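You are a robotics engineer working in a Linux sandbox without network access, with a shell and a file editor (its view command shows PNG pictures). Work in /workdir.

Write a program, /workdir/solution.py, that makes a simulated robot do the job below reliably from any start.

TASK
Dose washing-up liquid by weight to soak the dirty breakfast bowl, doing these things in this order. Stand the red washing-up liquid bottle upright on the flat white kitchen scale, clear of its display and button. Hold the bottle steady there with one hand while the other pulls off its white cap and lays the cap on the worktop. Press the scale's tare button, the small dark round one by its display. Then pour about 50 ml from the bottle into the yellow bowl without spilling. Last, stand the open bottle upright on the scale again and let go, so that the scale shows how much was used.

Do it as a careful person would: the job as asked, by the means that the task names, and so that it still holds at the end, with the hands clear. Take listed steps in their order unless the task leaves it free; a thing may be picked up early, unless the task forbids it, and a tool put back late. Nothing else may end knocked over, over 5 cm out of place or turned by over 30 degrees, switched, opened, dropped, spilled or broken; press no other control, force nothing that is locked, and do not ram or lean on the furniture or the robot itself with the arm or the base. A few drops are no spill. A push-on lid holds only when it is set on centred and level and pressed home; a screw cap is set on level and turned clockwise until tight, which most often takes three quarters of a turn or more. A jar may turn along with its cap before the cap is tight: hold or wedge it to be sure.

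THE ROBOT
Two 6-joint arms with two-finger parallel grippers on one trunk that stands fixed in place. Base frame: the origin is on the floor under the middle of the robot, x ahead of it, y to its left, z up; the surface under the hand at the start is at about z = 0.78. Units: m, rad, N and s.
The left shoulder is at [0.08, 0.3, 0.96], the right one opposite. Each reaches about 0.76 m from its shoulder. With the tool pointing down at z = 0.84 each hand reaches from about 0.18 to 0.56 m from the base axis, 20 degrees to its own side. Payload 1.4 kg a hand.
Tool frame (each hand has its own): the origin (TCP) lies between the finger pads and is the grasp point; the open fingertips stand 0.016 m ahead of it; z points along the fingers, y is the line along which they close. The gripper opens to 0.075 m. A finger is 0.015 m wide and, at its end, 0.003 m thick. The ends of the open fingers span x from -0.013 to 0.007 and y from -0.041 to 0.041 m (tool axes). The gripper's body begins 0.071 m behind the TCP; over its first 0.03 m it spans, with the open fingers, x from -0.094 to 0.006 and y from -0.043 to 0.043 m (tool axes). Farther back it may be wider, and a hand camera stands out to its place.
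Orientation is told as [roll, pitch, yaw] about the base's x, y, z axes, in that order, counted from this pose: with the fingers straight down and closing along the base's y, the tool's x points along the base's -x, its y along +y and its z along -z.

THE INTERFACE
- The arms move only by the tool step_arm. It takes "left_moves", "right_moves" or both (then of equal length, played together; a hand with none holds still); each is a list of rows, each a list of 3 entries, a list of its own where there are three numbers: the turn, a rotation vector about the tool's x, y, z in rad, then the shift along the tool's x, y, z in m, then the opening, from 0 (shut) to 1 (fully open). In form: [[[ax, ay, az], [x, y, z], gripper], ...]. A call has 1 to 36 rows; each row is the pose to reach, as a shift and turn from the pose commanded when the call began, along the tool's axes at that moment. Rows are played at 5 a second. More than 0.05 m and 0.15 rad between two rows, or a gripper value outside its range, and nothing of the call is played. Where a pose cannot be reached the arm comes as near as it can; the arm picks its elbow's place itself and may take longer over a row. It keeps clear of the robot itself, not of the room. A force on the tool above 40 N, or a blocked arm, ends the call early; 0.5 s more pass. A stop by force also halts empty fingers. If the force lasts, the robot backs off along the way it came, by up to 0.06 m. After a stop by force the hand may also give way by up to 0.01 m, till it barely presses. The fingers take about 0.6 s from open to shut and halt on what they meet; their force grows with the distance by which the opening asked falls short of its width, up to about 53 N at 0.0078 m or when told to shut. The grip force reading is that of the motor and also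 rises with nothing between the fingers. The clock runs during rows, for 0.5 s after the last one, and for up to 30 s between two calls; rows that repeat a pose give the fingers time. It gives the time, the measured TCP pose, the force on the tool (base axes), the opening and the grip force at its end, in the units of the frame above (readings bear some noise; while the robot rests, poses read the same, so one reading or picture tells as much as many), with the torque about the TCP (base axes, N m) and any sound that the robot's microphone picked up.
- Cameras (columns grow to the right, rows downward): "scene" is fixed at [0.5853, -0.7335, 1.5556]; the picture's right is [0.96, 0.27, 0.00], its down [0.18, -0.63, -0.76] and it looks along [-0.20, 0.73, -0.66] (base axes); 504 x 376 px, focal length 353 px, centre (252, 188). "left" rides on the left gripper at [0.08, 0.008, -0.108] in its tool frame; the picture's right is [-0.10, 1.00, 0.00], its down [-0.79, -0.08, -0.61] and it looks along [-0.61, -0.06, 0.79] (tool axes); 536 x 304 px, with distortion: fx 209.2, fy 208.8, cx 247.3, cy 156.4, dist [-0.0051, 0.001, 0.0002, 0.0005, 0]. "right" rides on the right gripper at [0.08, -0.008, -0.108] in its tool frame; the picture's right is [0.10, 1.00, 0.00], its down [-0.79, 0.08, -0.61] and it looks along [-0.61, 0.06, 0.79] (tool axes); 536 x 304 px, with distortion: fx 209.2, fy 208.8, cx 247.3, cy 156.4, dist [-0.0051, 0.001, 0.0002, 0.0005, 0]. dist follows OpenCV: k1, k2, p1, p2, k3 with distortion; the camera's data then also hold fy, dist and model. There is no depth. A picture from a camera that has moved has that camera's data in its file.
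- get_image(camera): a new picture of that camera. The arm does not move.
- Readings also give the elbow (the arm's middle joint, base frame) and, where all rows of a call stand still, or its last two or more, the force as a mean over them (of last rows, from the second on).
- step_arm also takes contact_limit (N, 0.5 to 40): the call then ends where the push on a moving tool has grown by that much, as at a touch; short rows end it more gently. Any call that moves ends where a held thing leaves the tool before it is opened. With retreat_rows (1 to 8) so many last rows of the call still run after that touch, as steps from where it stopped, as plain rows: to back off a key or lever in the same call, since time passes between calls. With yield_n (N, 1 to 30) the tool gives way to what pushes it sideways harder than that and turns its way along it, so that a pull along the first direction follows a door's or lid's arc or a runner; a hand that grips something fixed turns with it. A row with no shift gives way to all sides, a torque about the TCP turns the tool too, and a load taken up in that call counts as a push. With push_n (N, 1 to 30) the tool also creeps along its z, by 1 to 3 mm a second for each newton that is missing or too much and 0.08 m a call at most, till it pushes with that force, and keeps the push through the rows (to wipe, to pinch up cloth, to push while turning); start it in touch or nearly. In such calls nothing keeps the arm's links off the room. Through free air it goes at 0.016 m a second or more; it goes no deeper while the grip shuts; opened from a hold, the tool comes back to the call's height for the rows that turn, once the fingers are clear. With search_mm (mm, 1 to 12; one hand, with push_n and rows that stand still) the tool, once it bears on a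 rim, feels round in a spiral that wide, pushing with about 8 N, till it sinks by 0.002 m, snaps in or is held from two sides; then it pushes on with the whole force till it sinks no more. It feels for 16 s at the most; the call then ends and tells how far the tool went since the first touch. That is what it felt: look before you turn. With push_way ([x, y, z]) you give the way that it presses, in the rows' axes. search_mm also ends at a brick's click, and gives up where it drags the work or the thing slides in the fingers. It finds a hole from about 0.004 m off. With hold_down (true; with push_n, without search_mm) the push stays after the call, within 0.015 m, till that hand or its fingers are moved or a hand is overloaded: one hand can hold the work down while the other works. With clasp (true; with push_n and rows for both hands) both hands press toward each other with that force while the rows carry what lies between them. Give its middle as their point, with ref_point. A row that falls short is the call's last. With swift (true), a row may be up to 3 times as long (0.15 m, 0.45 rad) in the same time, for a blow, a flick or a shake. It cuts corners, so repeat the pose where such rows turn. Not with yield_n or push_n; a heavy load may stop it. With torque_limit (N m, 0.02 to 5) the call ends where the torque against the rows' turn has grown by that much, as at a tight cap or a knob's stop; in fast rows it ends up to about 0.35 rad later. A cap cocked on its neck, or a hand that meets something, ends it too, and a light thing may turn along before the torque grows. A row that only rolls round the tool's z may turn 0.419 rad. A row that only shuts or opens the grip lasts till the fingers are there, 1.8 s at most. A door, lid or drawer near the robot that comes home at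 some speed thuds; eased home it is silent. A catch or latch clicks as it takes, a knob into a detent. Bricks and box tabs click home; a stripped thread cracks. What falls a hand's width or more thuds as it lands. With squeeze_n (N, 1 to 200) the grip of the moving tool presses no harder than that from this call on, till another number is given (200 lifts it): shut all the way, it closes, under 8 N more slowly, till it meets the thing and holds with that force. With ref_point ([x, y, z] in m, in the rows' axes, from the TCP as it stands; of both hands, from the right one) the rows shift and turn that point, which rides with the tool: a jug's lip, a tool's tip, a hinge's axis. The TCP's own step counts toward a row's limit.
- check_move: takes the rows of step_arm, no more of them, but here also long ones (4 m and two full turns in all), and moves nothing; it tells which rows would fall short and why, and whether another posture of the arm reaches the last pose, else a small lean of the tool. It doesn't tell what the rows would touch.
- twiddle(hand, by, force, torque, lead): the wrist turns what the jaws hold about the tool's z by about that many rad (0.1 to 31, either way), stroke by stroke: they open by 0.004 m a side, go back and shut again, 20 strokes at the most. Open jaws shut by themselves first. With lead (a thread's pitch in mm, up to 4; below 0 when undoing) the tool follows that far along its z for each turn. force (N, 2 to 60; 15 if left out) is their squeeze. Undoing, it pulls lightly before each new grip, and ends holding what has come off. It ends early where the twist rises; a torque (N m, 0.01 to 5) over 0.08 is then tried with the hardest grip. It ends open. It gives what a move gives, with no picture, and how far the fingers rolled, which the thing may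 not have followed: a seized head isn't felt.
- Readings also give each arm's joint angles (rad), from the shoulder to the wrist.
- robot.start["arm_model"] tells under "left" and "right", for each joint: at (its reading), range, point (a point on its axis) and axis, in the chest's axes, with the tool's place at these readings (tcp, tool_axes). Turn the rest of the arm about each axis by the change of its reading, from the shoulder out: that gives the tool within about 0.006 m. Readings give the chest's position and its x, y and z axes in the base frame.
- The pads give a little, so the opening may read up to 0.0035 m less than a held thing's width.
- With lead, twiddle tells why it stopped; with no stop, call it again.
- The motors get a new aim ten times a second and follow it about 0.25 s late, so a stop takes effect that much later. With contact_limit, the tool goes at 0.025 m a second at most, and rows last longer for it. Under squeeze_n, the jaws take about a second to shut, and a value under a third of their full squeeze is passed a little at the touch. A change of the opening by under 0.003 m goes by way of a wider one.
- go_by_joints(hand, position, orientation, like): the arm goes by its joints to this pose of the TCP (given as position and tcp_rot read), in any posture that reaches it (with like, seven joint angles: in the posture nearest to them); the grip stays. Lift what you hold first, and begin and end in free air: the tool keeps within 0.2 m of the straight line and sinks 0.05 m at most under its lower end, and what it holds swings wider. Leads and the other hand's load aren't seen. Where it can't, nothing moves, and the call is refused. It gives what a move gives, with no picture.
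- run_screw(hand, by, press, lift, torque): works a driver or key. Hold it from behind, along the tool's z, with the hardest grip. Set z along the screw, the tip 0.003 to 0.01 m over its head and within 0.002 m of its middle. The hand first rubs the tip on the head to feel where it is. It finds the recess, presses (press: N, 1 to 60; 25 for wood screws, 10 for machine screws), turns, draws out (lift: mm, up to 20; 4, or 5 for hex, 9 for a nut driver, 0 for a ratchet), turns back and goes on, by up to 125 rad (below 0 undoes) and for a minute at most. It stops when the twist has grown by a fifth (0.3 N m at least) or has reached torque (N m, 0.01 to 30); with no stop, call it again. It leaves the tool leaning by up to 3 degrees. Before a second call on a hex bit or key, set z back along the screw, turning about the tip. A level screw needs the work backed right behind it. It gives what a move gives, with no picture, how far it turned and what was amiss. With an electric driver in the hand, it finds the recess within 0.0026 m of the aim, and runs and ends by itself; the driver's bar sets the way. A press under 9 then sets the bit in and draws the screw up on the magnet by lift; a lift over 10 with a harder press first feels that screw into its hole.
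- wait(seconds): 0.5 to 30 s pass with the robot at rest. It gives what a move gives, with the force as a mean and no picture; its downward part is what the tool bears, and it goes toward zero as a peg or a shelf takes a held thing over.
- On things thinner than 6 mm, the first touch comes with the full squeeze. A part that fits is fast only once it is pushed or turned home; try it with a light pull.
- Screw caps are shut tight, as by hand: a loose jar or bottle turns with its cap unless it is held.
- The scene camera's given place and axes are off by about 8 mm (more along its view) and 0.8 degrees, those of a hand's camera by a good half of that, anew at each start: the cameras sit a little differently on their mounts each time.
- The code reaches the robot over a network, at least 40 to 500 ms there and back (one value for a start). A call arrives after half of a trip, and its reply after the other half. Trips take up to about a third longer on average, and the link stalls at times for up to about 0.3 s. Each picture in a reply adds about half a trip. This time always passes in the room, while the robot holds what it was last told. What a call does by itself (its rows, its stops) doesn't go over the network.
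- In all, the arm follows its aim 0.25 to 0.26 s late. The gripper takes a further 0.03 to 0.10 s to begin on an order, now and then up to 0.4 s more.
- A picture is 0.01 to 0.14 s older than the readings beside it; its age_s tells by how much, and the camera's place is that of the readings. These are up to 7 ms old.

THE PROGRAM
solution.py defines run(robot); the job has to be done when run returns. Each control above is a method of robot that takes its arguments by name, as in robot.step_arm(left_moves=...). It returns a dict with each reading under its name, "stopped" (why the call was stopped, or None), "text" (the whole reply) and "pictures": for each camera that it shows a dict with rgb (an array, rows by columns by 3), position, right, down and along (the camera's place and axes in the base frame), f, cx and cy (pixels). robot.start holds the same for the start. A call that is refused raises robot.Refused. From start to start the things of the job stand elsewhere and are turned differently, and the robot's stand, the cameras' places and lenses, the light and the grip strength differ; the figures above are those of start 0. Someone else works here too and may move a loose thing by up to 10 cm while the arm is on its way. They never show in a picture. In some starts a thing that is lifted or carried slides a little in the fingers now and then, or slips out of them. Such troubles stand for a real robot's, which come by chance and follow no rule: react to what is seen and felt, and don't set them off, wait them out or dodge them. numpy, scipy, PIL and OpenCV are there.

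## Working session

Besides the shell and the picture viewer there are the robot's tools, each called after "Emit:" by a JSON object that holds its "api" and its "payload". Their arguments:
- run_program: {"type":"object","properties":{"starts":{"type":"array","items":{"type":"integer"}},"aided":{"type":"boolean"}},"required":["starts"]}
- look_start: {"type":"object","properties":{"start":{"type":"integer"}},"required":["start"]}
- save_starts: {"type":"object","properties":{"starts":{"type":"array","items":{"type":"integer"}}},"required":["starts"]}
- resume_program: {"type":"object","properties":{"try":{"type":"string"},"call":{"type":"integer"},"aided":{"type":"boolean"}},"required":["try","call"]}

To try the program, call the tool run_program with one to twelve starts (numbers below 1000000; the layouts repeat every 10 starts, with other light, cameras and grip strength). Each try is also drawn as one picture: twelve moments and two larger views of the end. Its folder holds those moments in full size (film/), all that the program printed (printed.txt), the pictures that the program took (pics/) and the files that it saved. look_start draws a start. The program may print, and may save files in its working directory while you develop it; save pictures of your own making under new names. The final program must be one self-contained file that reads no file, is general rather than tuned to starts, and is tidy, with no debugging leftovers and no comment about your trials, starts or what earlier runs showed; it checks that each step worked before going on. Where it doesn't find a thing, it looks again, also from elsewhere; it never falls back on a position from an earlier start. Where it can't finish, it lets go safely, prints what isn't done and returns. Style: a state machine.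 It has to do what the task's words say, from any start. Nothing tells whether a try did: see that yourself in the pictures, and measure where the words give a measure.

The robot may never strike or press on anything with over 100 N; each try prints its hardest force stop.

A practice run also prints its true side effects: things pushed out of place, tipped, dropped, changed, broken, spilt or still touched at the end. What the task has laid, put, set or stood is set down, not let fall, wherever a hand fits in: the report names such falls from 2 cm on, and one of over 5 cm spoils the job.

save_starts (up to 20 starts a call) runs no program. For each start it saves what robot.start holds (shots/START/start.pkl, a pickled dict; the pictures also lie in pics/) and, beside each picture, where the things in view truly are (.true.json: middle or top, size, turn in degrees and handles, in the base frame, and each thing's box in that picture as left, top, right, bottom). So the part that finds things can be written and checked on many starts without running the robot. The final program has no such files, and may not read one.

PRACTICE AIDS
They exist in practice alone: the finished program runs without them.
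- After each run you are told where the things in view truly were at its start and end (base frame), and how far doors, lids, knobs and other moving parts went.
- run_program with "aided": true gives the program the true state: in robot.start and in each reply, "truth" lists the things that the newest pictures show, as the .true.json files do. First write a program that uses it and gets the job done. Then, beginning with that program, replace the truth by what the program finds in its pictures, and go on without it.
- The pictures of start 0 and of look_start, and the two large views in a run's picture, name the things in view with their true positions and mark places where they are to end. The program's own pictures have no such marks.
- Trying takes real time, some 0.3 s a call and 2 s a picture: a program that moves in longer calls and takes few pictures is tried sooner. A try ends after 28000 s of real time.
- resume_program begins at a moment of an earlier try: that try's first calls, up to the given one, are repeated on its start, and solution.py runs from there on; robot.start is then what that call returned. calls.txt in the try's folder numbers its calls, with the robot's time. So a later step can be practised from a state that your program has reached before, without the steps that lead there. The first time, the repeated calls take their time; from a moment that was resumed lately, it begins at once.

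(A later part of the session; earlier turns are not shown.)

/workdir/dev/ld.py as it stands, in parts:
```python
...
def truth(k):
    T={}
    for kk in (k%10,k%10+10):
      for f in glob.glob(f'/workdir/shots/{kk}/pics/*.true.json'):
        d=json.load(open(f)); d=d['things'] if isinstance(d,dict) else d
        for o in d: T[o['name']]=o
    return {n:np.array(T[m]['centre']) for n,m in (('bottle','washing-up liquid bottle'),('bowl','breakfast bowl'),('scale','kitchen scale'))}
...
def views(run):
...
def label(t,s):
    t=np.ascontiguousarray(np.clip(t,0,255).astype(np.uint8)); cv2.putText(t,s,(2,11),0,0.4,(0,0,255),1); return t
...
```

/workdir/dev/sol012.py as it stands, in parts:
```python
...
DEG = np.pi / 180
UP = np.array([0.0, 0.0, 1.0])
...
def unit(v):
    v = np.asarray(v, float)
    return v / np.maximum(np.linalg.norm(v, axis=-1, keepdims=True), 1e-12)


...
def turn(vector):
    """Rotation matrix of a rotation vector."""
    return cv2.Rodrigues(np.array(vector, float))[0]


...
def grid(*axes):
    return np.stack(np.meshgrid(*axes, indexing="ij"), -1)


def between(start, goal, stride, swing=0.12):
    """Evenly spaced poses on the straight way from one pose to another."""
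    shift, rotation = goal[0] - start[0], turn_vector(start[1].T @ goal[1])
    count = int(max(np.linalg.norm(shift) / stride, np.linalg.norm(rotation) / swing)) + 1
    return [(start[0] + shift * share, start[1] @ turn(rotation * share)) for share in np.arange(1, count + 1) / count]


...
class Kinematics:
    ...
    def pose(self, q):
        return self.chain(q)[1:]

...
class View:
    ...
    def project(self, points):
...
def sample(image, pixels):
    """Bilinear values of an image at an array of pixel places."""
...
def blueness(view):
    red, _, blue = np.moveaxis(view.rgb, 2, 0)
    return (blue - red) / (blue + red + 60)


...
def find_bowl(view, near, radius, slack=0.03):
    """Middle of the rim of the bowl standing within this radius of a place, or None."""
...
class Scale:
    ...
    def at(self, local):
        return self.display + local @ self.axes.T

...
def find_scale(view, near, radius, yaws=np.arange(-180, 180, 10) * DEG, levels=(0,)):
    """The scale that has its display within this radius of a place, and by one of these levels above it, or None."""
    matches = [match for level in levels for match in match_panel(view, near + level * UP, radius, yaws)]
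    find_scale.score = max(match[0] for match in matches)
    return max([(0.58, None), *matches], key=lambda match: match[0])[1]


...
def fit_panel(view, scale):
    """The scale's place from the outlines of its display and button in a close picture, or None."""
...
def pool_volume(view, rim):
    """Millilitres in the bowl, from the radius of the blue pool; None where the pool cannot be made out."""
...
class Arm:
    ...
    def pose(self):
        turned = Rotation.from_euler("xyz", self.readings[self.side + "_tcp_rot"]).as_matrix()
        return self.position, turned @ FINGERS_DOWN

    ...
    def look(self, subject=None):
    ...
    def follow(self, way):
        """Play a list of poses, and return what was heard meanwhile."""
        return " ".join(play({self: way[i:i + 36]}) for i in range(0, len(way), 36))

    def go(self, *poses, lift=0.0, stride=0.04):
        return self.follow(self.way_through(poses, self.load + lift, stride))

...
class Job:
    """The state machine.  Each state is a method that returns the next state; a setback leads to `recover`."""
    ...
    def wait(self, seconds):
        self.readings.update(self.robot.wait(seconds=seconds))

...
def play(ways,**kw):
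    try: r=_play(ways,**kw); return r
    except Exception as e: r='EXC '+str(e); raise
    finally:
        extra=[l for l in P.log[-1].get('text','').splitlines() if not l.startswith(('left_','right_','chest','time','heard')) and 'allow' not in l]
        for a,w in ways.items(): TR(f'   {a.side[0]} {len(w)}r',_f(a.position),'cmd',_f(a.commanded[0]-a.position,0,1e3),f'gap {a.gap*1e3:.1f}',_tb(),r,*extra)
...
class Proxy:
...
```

View /workdir/dev/a.png

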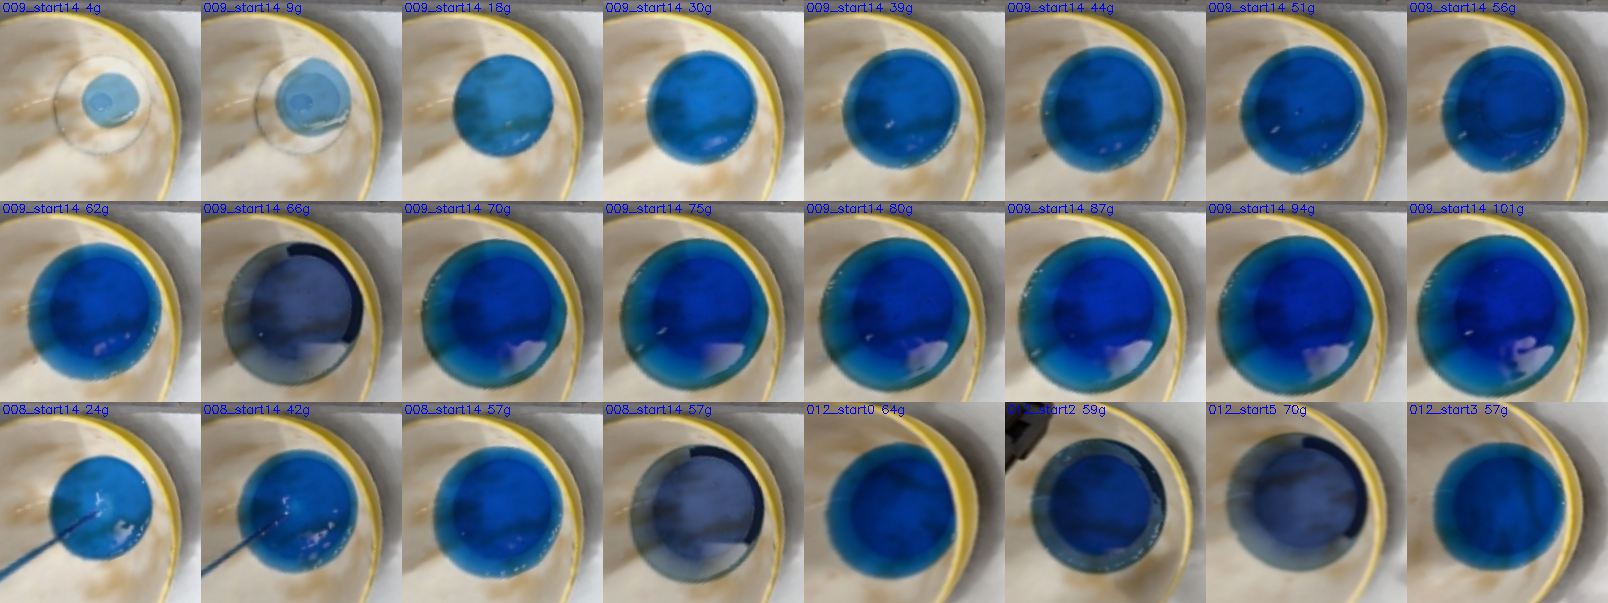

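```bash
cd /workdir && cat > dev/x_head.py <<'E'

class Switch(BaseException): pass
class Replay:
    def __init__(s,r,run,n):
        s.L=pickle.load(open(f'/workdir/runs/{run}/log.pkl','rb')); s.r=r; s.n=n; s.i=0; s.start=s.L[0]; s.Refused=r.Refused; s.live=False
    def __getattr__(s,name):
        def f(**kw):
            if s.live: return getattr(s.r,name)(**kw)
            s.i+=1
            if s.i>s.n: s.live=True; raise Switch
            return s.L[s.i]
        return f
_font=ImageFont.load_default(80); _pat={}
for g in range(-400,-235):
    text,sheet=f"{g} g",Image.new("L",(236,82)); w=np.array([{"-":28," ":23,"g":51}.get(l,47) for l in text])
    for l,m in zip(text,np.cumsum(w)-(w+w.sum()-sheet.width)/2): ImageDraw.Draw(sheet).text((m,59),l,255,_font,anchor="ms",stroke_width=2)
    _pat[g]=cv2.GaussianBlur(np.asarray(sheet,np.float32),(0,0),3)
def grams(view,panel):
    out=[]
    for k in (.9,.95,1):
        places=0.00025*k*grid(np.arange(-126,126),-np.arange(-48,48),[0])[:,:,0].swapaxes(0,1)
        ink=-sample(view.rgb.mean(2),view.project(panel.at(places))); ink=np.maximum(ink,np.percentile(ink,40))
        out.append(max((cv2.matchTemplate(ink,p,cv2.TM_CCOEFF_NORMED).max(),g) for g,p in _pat.items()))
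    return max(out)
def run(robot):
    global P
    P=Proxy(Replay(robot,RUN,CALL)); J=Job(P)
    try:
        try: J.run()
        except Switch: experiment(J)
    finally: pickle.dump(P.log,open('log.pkl','wb'))
def setup(J):
    p,R=J.left.commanded; J.left.follow(between((p,R),(p,R@turn(-0.2*J.left.camera.axes[:,0])),.02))
    v=J.left.look(); r=find_scale(v,J.scale.display,.08,np.arange(-10,11,5)*DEG); J.panel=fit_panel(v,r) or r; print('panel',fit_panel.q,grams(v,J.panel))
def weigh(J):
    q,g=grams(J.left.look(),J.panel); return -g-248
def dip(J,t,shorts): J.right.go(*[J.pour.pose((t-s)*DEG) for s in shorts])
E
cat > dev/x1.py <<'E'
RUN,CALL='012_start3',172
def experiment(J):
    setup(J); t=92; g=0
    while g<70 and t<108:
        dip(J,t,(4,2,.7,0,4,8,8,8)); J.wait(3); n=weigh(J); print(f'#{P.n-1} {t:.1f}:{n}',end='; '); t+=.7 if n-g<2 else .3; g=n
E
cat dev/sol012.py dev/x_head.py dev/x1.py > solution.py
```

```text
(no output)
```

Emit:
{"api": "resume_program", "payload": {"try": "012_start3", "call": 172, "aided": true}}

```text
start 3: the program crashed; ended at 270 s after 0 calls; force stops 0; side effects: washing up liquid tipped; washing up liquid is still touched; picture: runs/014_start3/film.png
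truly, at the start (base frame, m): washing-up liquid bottle middle [0.45, 0.284, 0.885], turned -15.0 degrees; kitchen scale pan top [0.54, 0.028, 0.798], turned 0.0 degrees; kitchen scale tare button middle [0.595, -0.076, 0.799], slid to -0.0 (shut 0.0, open 0.002); breakfast bowl middle [0.424, -0.259, 0.814], turned -176.0 degrees; washing-up liquid cap middle [0.45, 0.284, 0.985], turned -15.0 degrees; apple middle [0.58, -0.27, 0.813], turned -90.0 degrees; lid middle [0.595, -0.51, 0.839], turned -90.0 degrees; food box middle [0.595, -0.51, 0.81], turned -90.0 degrees; rice cooker heat dial middle [0.683, -0.45, 0.832], turned to 210.0 degrees (shut 210.0, open 0.0); tea bag middle [0.62, 0.345, 0.791]; saucer middle [0.62, 0.345, 0.79], turned -90.0 degrees; kitchen scale middle [0.54, 0.01, 0.789], turned 0.0 degrees; teaspoon middle [0.6, 0.455, 0.787], turned 6.0 degrees; plastic cup middle [0.59, 0.53, 0.83], turned -90.0 degrees; rice cooker middle [0.813, -0.45, 0.875], turned -90.0 degrees
truly, at the end (base frame, m): washing-up liquid bottle middle [0.41, -0.347, 0.927], turned -9.0 degrees; kitchen scale tare button middle [0.595, -0.076, 0.799], slid to -0.0 (shut 0.0, open 0.002); breakfast bowl middle [0.424, -0.259, 0.814], turned -176.0 degrees; apple middle [0.58, -0.27, 0.813], turned -90.0 degrees; lid middle [0.595, -0.51, 0.839], turned -90.0 degrees; food box middle [0.595, -0.51, 0.81], turned -90.0 degrees; washing-up liquid cap middle [0.385, -0.001, 0.789], turned -47.0 degrees; kitchen scale middle [0.54, 0.01, 0.789], turned 0.0 degrees; rice cooker heat dial middle [0.683, -0.45, 0.832], turned to 210.0 degrees (shut 210.0, open 0.0); dial middle [0.82, -0.15, 0.828], turned to 0.0 degrees (shut 0.0, open 355.0); rice cooker lid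 middle [0.813, -0.45, 0.995], turned -90.0 degrees; kitchen timer middle [0.82, -0.15, 0.797], turned -90.0 degrees; rice cooker middle [0.813, -0.45, 0.875], turned -90.0 degrees
truly, parts that move: kitchen scale tare button slides from 0 (shut) to 2 (open) mm: -0 at the start, -0 to 0.9 on the way, -0 at the end; rice cooker heat dial turns from 210 (shut) to 0 (open) degrees: 210 at the start, 210 to 210 on the way, 210 at the end; syrup pump slides from 0 (shut) to 14 (open) mm: -0 at the start, -0 to -0 on the way, -0 at the end; dial turns from 0 (shut) to 355 (open) degrees: 0 at the start, 0 to 0 on the way, 0 at the end; crockery cupboard door turns from 0 (shut) to 90 (open) degrees: 0 at the start, 0 to 0 on the way, 0 at the end
 in play
    reply = arm.robot.step_arm(**moves)
  File "solution.py", line 1445, in <lambda>
    def __getattr__(s,name): return lambda **kw: s.note(name,kw,getattr(s.r,name)(**kw))
                                                                ~~~~~~~~~~~~~~~~~^^^^^^
  File "solution.py", line 1462, in f
    if s.i>s.n: s.live=True; raise Switch
                             ^^^^^^^^^^^^
<run_path>.Switch

During handling of the above exception, another exception occurred:

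Traceback (most recent call last):
  File "solution.py", line 1481, in run
    try: J.run()
         ~~~~~^^
  File "solution.py", line 1002, in run
    state = state()
  File "solution.py", line 1403, in g
    _state[0]=n; TR('==',n.upper(),_tb()); r=f(self)
                                             ~^^^^^^
  File "solution.py", line 1155, in dose
    self.dip()
    ~~~~~~~~^^
  File "solution.py", line 1429, in _d
    def _d(self): TR('  DIP',round(self.tilt/DEG,2)); _dip(self)
                                                      ~~~~^^^^^^
  File "solution.py", line 1375, in dip
    arm.go(*[self.pour.pose(self.tilt - short * DEG) for short in (4, 2, 0.7, 0, 0, 0, 3, 6, 6, 6, 6)])
    ~~~~~~^^^^^^^^^^^^^^^^^^^^^^^^^^^^^^^^^^^^^^^^^^^^^^^^^^^^^^^^^^^^^^^^^^^^^^^^^^^^^^^^^^^^^^^^^^^^^
  File "solution.py", line 754, in go
    return self.follow(self.way_through(poses, self.load + lift, stride))
           ~~~~~~~~~~~^^^^^^^^^^^^^^^^^^^^^^^^^^^^^^^^^^^^^^^^^^^^^^^^^^^
  File "solution.py", line 751, in follow
    return " ".join(play({self: way[i:i + 36]}) for i in range(0, len(way), 36))
           ~~~~~~~~^^^^^^^^^^^^^^^^^^^^^^^^^^^^^^^^^^^^^^^^^^^^^^^^^^^^^^^^^^^^^
  File "solution.py", line 751, in <genexpr>
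    return " ".join(play({self: way[i:i + 36]}) for i in range(0, len(way), 36))
                    ~~~~^^^^^^^^^^^^^^^^^^^^^^^
  File "solution.py", line 1427, in play
    for a,w in ways.items(): TR(f'   {a.side[0]} {len(w)}r',_f(a.position),'cmd',_f(a.commanded[0]-a.position,0,1e3),f'gap {a.gap*1e3:.1f}',_tb(),r,*extra)
                                                                                                                                                  ^
UnboundLocalError: cannot access local variable 'r' where it is not associated with a value
```

```bash
cd /workdir && sed -i "s/except Exception as e: r='EXC '/except BaseException as e: r='EXC '/" dev/sol012.py dev/trace.py; cat dev/sol012.py dev/x_head.py dev/x1.py > solution.py
```

```text
(no output)
```

Emit:
{"api": "resume_program", "payload": {"try": "012_start3", "call": 172, "aided": true}}

```text
start 3: the program ran to its end; ended at 439 s after 62 calls; force stops 0; side effects: washing up liquid tipped; washing up liquid is still touched; picture: runs/015_start3/film.png
truly, at the start (base frame, m): washing-up liquid bottle middle [0.45, 0.284, 0.885], turned -15.0 degrees; kitchen scale pan top [0.54, 0.028, 0.798], turned 0.0 degrees; kitchen scale tare button middle [0.595, -0.076, 0.799], slid to -0.0 (shut 0.0, open 0.002); breakfast bowl middle [0.424, -0.259, 0.814], turned -176.0 degrees; washing-up liquid cap middle [0.45, 0.284, 0.985], turned -15.0 degrees; apple middle [0.58, -0.27, 0.813], turned -90.0 degrees; lid middle [0.595, -0.51, 0.839], turned -90.0 degrees; food box middle [0.595, -0.51, 0.81], turned -90.0 degrees; rice cooker heat dial middle [0.683, -0.45, 0.832], turned to 210.0 degrees (shut 210.0, open 0.0); tea bag middle [0.62, 0.345, 0.791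]; saucer middle [0.62, 0.345, 0.79], turned -90.0 degrees; kitchen scale middle [0.54, 0.01, 0.789], turned 0.0 degrees; teaspoon middle [0.6, 0.455, 0.787], turned 6.0 degrees; plastic cup middle [0.59, 0.53, 0.83], turned -90.0 degrees; rice cooker middle [0.813, -0.45, 0.875], turned -90.0 degrees
truly, at the end (base frame, m): washing-up liquid bottle middle [0.412, -0.348, 0.944], turned -5.0 degrees; kitchen scale tare button middle [0.595, -0.076, 0.799], slid to -0.0 (shut 0.0, open 0.002); breakfast bowl middle [0.424, -0.259, 0.814], turned -176.0 degrees; apple middle [0.58, -0.27, 0.813], turned -90.0 degrees; lid middle [0.595, -0.51, 0.839], turned -90.0 degrees; food box middle [0.595, -0.51, 0.81], turned -90.0 degrees; washing-up liquid cap middle [0.385, -0.001, 0.789], turned -47.0 degrees; kitchen scale middle [0.54, 0.01, 0.789], turned 0.0 degrees; rice cooker heat dial middle [0.683, -0.45, 0.832], turned to 210.0 degrees (shut 210.0, open 0.0); dial middle [0.82, -0.15, 0.828], turned to 0.0 degrees (shut 0.0, open 355.0); rice cooker lid middle [0.813, -0.45, 0.995], turned -90.0 degrees; kitchen timer middle [0.82, -0.15, 0.797], turned -90.0 degrees; rice cooker middle [0.813, -0.45, 0.875], turned -90.0 degrees
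truly, parts that move: kitchen scale tare button slides from 0 (shut) to 2 (open) mm: -0 at the start, -0 to -0 on the way, -0 at the end; rice cooker heat dial turns from 210 (shut) to 0 (open) degrees: 210 at the start, 210 to 210 on the way, 210 at the end; dial turns from 0 (shut) to 355 (open) degrees: 0 at the start, 0 to 0 on the way, 0 at the end
Setback in uncap: the right hand missed its grip
panel (np.int64(24), np.int64(36)) (np.float32(0.8805547), -248)
#177 92.0:0; #180 92.7:1; #183 93.4:3; #186 93.7:4; #189 94.4:7; #192 94.7:9; #195 95.0:32; #198 95.3:35; #201 95.6:39; #204 95.9:23; #207 96.6:30; #210 96.9:34; #213 97.2:39; #216 97.5:45; #219 97.8:49; #222 98.1:54; #225 98.4:58; #228 98.7:62; #231 99.0:67; #234 99.3:72;
```

```bash
cd /workdir; python3 - <<'E'
exec(open('/workdir/dev/ld.py').read())
L=pickle.load(open('runs/012_start3/log.pkl','rb'))
for i in range(173,203):
    d=L[i]
    if d['call']=='step_arm': print(i,round(d['time_s']-L[i-1]['state']['time_s'],2),[round(np.linalg.norm(r[0])/DEG,1) for r in d['kw']['right_moves']],[l for l in d['text'].splitlines() if not l.startswith(('left_','right_','chest','time'))])
E
```

```text
173 3.6 [np.float64(4.5), np.float64(6.5), np.float64(7.8), np.float64(8.5), np.float64(8.5), np.float64(8.5), np.float64(5.5), np.float64(2.5), np.float64(2.5), np.float64(2.5), np.float64(2.5)] ["right joints allow a turn about the tool's z of: [3.491, -0.698]"]
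175 3.7 [np.float64(3.5), np.float64(5.5), np.float64(6.8), np.float64(7.5), np.float64(7.5), np.float64(7.5), np.float64(4.5), np.float64(1.5), np.float64(1.5), np.float64(1.5), np.float64(1.5)] ["right joints allow a turn about the tool's z of: [3.491, -0.698]"]
177 3.6 [np.float64(2.6), np.float64(4.6), np.float64(5.9), np.float64(6.6), np.float64(6.6), np.float64(6.6), np.float64(3.6), np.float64(0.6), np.float64(0.6), np.float64(0.6), np.float64(0.6)] ["right joints allow a turn about the tool's z of: [3.491, -0.698]"]
179 3.7 [np.float64(3.5), np.float64(5.5), np.float64(6.8), np.float64(7.5), np.float64(7.5), np.float64(7.5), np.float64(4.5), np.float64(1.5), np.float64(1.5), np.float64(1.5), np.float64(1.5)] ["right joints allow a turn about the tool's z of: [3.491, -0.698]"]
182 3.7 [np.float64(2.9), np.float64(4.9), np.float64(6.2), np.float64(6.9), np.float64(6.9), np.float64(6.9), np.float64(3.9), np.float64(0.9), np.float64(0.9), np.float64(0.9), np.float64(0.9)] ["right joints allow a turn about the tool's z of: [3.491, -0.698]"]
185 3.7 [np.float64(3.5), np.float64(5.5), np.float64(6.8), np.float64(7.5), np.float64(7.5), np.float64(7.5), np.float64(4.5), np.float64(1.5), np.float64(1.5), np.float64(1.5), np.float64(1.5)] ["right joints allow a turn about the tool's z of: [3.491, -0.698]"]
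188 3.6 [np.float64(0.5), np.float64(2.5), np.float64(3.8), np.float64(4.5), np.float64(4.5), np.float64(4.5), np.float64(1.5), np.float64(1.5), np.float64(1.5), np.float64(1.5), np.float64(1.5)] ["right joints allow a turn about the tool's z of: [3.491, -0.698]"]
191 3.7 [np.float64(2.8), np.float64(4.8), np.float64(6.1), np.float64(6.8), np.float64(6.8), np.float64(6.8), np.float64(3.8), np.float64(0.8), np.float64(0.8), np.float64(0.8), np.float64(0.8)] ["right joints allow a turn about the tool's z of: [3.491, -0.698]"]
194 3.7 [np.float64(2.8), np.float64(4.8), np.float64(6.2), np.float64(6.9), np.float64(6.9), np.float64(6.9), np.float64(3.8), np.float64(0.8), np.float64(0.8), np.float64(0.8), np.float64(0.8)] ["right joints allow a turn about the tool's z of: [3.491, -0.698]"]
197 3.7 [np.float64(2.8), np.float64(4.8), np.float64(6.1), np.float64(6.8), np.float64(6.8), np.float64(6.8), np.float64(3.8), np.float64(0.8), np.float64(0.8), np.float64(0.8), np.float64(0.8)] ["right joints allow a turn about the tool's z of: [3.491, -0.698]"]
200 3.6 [np.float64(2.8), np.float64(4.8), np.float64(6.1), np.float64(6.8), np.float64(6.8), np.float64(6.8), np.float64(3.8), np.float64(0.8), np.float64(0.8), np.float64(0.8), np.float64(0.8)] ["right joints allow a turn about the tool's z of: [3.491, -0.698]"]
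```

```bash
cd /workdir && cat > dev/flow.py <<'E'
import numpy as np
from scipy.optimize import least_squares
def sim(x,dips):
    k,t0,c,p,tau=x; V=0; out=[]
    for t,sh in dips:
        rows=t-np.r_[sh[-1],sh,[sh[-1]]*15]; cmd=np.interp(np.arange(0,len(rows)-1,.1),np.arange(len(rows)),rows); th=cmd[0]
        for u in cmd: th+=(u-th)*.02/(.02+tau); V+=.02*c*(max(0,k*(th-t0)-V)/30)**p
        out.append(V)
    return np.array(out)
T=[92,92.7,93.4,93.7,94.4,94.7,95,95.3,95.6,95.9,96.6,96.9,97.2,97.5,97.8,98.1,98.4,98.7,99,99.3]; G=[0,1,3,4,7,9,12,15,19,23,30,34,39,45,49,54,58,62,67,72]
D15=[(t,(4,2,.7,0,4,8,8,8)) for t in T]
D9=[(t,(4,2,.7,0)+(0,)*n+(3,6,6)) for t,n in ((90,3),(91,3),(92,3),(93,3),(94,3),(94,3),(94.5,1),(95,1),(95,1),(95.5,1),(96,0),(96,0),(96.5,0),(97,0),(97,1))]; G9=[1,4,9,18,30,39,44,51,56,62,66,70,75,80,87][:15]
G9=[1,4,9,18,30,39,44,51,56,62,66,70,75,80,87]
r=least_squares(lambda x:np.r_[sim(x[:5],D15)-G,sim([x[0],x[5],*x[2:5]],D9)-G9],[15,91,5,1.5,.2,89],bounds=([3,80,.1,.5,.01,80],[40,95,100,4,3,95])); x=r.x[:5]; print(r.x.round(2),r.fun.round(1))
H=(4,2,.7,0,0,0,3,6,6)
for n,ts,d in ((3,[93,94.5,95.05,96.55,97.46,98.96,97.46,98.22,99.05,99.84,100.61],0),(0,[93,94.5,95.89,96.93,97.71,97.74,99.24],0),(2,[93,94.46,95.09,96.59,97.54,97.11,98.57],-.5),(5,[93,95.5,96.55,97.66,99.16,98.38,99.88,101.38],1.2)):
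    print(n,sim(x+[0,d,0,0,0],[(t,H) for t in ts]).round())
E
python3 dev/flow.py; sed -n '172,186p' runs/013_start3/calls.txt | tr '\n' ';'; ls runs/013_start3 runs/013_start3/film
```

```text
[1.918e+01 9.227e+01 7.250e+00 5.000e-01 1.000e-02 9.000e+01] [ 0.  -0.7 -1.3 -0.6 -0.9  0.1  0.3  0.8  0.5  0.3 -1.9 -1.1 -1.1 -2.1
 -1.  -0.9  0.4  1.6  2.   2.3 -1.   0.4  2.2  1.9  0.1 -0.2  0.4 -0.6
 -0.3 -0.4  0.   0.  -0.4 -0.3 -1. ]
3 [ 3.  9. 16. 25. 36. 49. 57. 65. 75. 85. 96.]
0 [ 3.  9. 18. 28. 39. 49. 61.]
2 [ 4. 11. 19. 30. 41. 50. 62.]
5 [ 0.  6. 14. 24. 36. 45. 56. 70.]
172 269.5 s get_image;173 272.8 s step_arm;174 273.2 s get_image;175 276.5 s step_arm;176 276.8 s get_image;177 280.1 s step_arm;178 280.5 s get_image;179 283.8 s step_arm;180 287.6 s wait;181 288.0 s get_image;182 291.3 s step_arm;183 295.1 s wait;184 295.4 s get_image;185 298.8 s step_arm;186 302.6 s wait;runs/013_start3:
calls.txt
film
film.png
log.pkl
pics
printed.txt
solution.py
trace.txt

runs/013_start3/film:
00_0s.png
01_28s.png
02_46s.png
03_73s.png
04_98s.png
05_122s.png
06_154s.png
07_183s.png
08_227s.png
09_284s.png
10_359s.png
11_407s.png
```

```bash
cd /workdir && cat dev/e6.py | tail -22; grep -v "^ *look" runs/008_start14/printed.txt | cut -c1-150 | sed -n '20,60p'; python3 - <<'E'
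exec(open('/workdir/dev/ld.py').read())
V=[v for v in views('008_start14') if v.cam=='left' and 136<=v.n<=158]
sheet([label(v.rgb,f"{v.n} t={v.d['state'].get('time_s')} tilt {v.d.get('known',{}).get('washing-up liquid bottle',{}).get('tilt')}") for v in V],4,scale=.8)
E
```

```text
def main(b,robot):
    b.restore('007_start14',114); dip=D(14); hh=0.105
    C=b.T('breakfast bowl'); C[2]=0.8; psi=b.bearing('right',C)+D(75)
    PP=lambda th: pour_pose(C+UP*np.interp(th,[0,45,60,80,90],[.29,.235,.18,.11,.095]),psi,D(35),D(th),dip,hh)[:2]
    def lk():
        b.look('left','pour'); print('   look',b.ncall,b.last['time_s'],b.truth['washing-up liquid bottle']['foot_top_z'])
    b.go('right',*PP(80),w=0.1); b.go('right',*PP(88),w=0.06); b.tb(); b.wait('right',3); lk()
    for th,ws in ((90,(1,3,6)),(91.5,(0.5,2,4,8)),(93,(0.5,1,2,4,8)),(94.5,(0.5,1,2,4)),(96,(0.5,1,2,4))):
        b.go('right',*PP(th),w=0.06); print('tilt',th); b.tb(); lk()
        for w in ws: b.note('wait',robot.wait(seconds=w)); lk()
    b.go('right',*PP(60)); lk()
tilt 96
   T [0.445, -0.289, 0.919] 96 0.867 cap [0.474, -0.01, 0.789] 0
#169 t=202.8 r [0.4348 -0.2786 0.9305] err [-5.1 1.3 -7.4] 1.1d off [ -3 -13 -26 -20 -6 -3 ] F [ 0.8 1.8 -4.7 ] gap 0.0648
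```

View /workdir/dev/a.png

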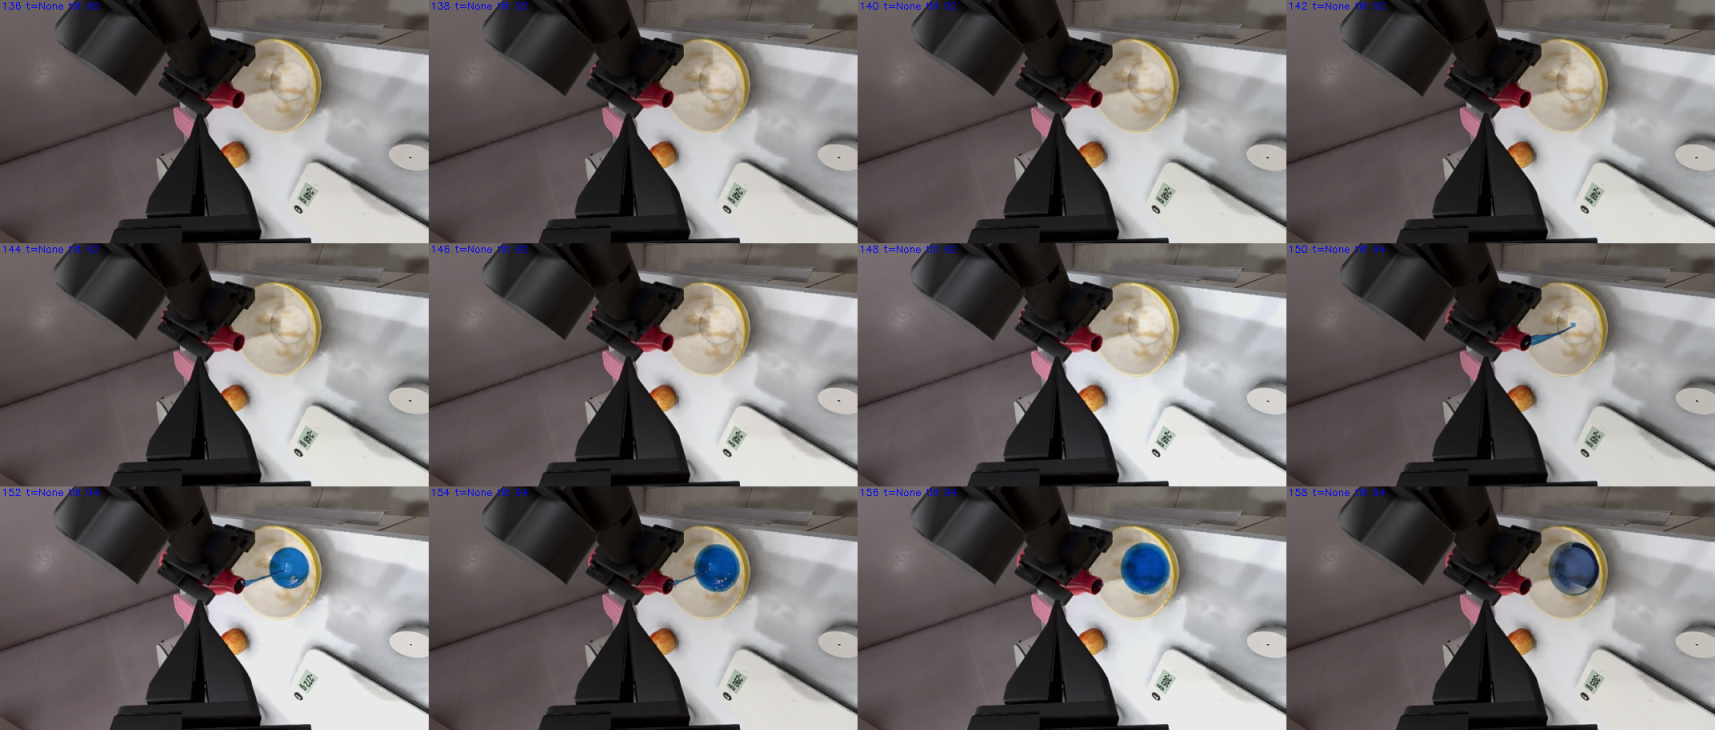

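```bash
cd /workdir; cat > dev/t30.py <<'E'
exec(open('/workdir/dev/ld.py').read())
G={'009_start14':dict(zip(range(121,149,2),(4,9,18,30,39,44,51,56,62,66,70,75,80,87))),'015_start3':dict(zip(range(177,235,3),(0,1,3,4,7,9,12,15,19,23,30,34,39,45,49,54,58,62,67,72))),'012_start0':{150:64},'012_start3':{181:33,187:57}}
for run in G:
  print(run)
  for v in views(run):
    n=v.i if run>'011' else v.n
    if n not in G[run] or v.cam!='left': continue
    C=truth(v.start)['bowl']; rim=find_bowl(v,C,.1); p=pool_volume(v,rim)
    if not p: continue
    P=rim-.052*UP+grid(*[np.arange(-.07,.07,.001)]*2,[0])[:,:,0]; px=v.project(P); c=sample(v.rgb,px); blue=(sample(blueness(v),px)>.05).astype(np.uint8)
    d=cv2.distanceTransform(blue,cv2.DIST_L2,3); core=c[d>.4*d.max()]; m=np.median(core,0); el=np.arcsin(unit(v.place-rim)[2])/DEG
    print(G[run][n],np.round(pool_volume.q[:2],4),m.round(),'G/B %.3f'%(m[1]/m[2]),'el %.0f'%el,'rim',rim.round(4))
E
python3 dev/t30.py
```

```text
009_start14
4 [0.0184 0.    ] [116. 163. 191.] G/B 0.854 el 46 rim [ 0.4473 -0.1881  0.8532]
9 [0.0256 0.    ] [ 87. 136. 173.] G/B 0.788 el 46 rim [ 0.4471 -0.1878  0.8535]
18 [0.0354 0.0352] [ 44. 119. 170.] G/B 0.699 el 46 rim [ 0.4471 -0.1879  0.8535]
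30 [0.039 0.039] [ 15. 100. 174.] G/B 0.577 el 46 rim [ 0.4471 -0.1879  0.8535]
39 [0.0411 0.0412] [  6.  75. 146.] G/B 0.516 el 46 rim [ 0.447  -0.1877  0.854 ]
44 [0.0427 0.0427] [  4.  63. 133.] G/B 0.476 el 46 rim [ 0.4472 -0.1877  0.8537]
51 [0.0432 0.043 ] [  3.  57. 131.] G/B 0.432 el 46 rim [ 0.4473 -0.188   0.8535]
56 [0.0432 0.0429] [  3.  52. 126.] G/B 0.411 el 46 rim [ 0.4473 -0.188   0.8534]
62 [0.0465 0.0467] [  4.  54. 141.] G/B 0.387 el 46 rim [ 0.4474 -0.1882  0.8534]
66 [0.0456 0.049 ] [48. 64. 99.] G/B 0.648 el 46 rim [ 0.4475 -0.1882  0.8529]
70 [0.0497 0.0507] [  2.  41. 126.] G/B 0.327 el 46 rim [ 0.4474 -0.188   0.8537]
75 [0.0503 0.0515] [  2.  40. 127.] G/B 0.311 el 46 rim [ 0.4476 -0.1883  0.8535]
80 [0.051 0.052] [  2.  37. 125.] G/B 0.294 el 46 rim [ 0.4474 -0.1879  0.8539]
87 [0.0516 0.053 ] [  3.  38. 138.] G/B 0.278 el 46 rim [ 0.4475 -0.1878  0.8539]
015_start3
1 [0.011 0.   ] [103. 140. 158.] G/B 0.887 el 48 rim [ 0.4208 -0.2716  0.8673]
3 [0.0138 0.    ] [ 79. 120. 145.] G/B 0.824 el 48 rim [ 0.4209 -0.2716  0.8674]
4 [0.0138 0.    ] [ 54.  96. 124.] G/B 0.774 el 48 rim [ 0.421  -0.2714  0.8673]
7 [0.0171 0.    ] [ 38.  86. 118.] G/B 0.733 el 48 rim [ 0.4209 -0.2715  0.8674]
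9 [0.0172 0.    ] [ 31.  80. 115.] G/B 0.691 el 48 rim [ 0.4213 -0.2715  0.8667]Traceback (most recent call last):
  File "/workdir/dev/t30.py", line 8, in <module>
    C=truth(v.start)['bowl']; rim=find_bowl(v,C,.1); p=pool_volume(v,rim)
                                                       ~~~~~~~~~~~^^^^^^^
  File "/workdir/src/d_find.py", line 296, in pool_volume
    step, level = 0.001, rim - 0.052 * UP
                         ~~~~^~~~~~~~~~~~
TypeError: unsupported operand type(s) for -: 'NoneType' and 'float'
```

```bash
cd /workdir && wc -l src/*.py && ls runs 2>/dev/null | tail -30; ls
```

```text
   42 src/a_head.py
  140 src/b_geom.py
  164 src/c_view.py
  320 src/d_find.py
  320 src/e_arm.py
  424 src/f_job.py
 1410 total
005_start14
006_start14
007_start14
008_start14
009_start14
010_start0
010_start1
010_start11
010_start2
010_start3
010_start5
010_start6
010_start7
010_start8
010_start9
011_start0
011_start1
011_start2
011_start3
011_start5
011_start6
012_start0
012_start1
012_start2
012_start3
012_start5
012_start6
013_start3
014_start3
015_start3
__pycache__
dev
pics
runs
shots
solution.py
src
start0
```

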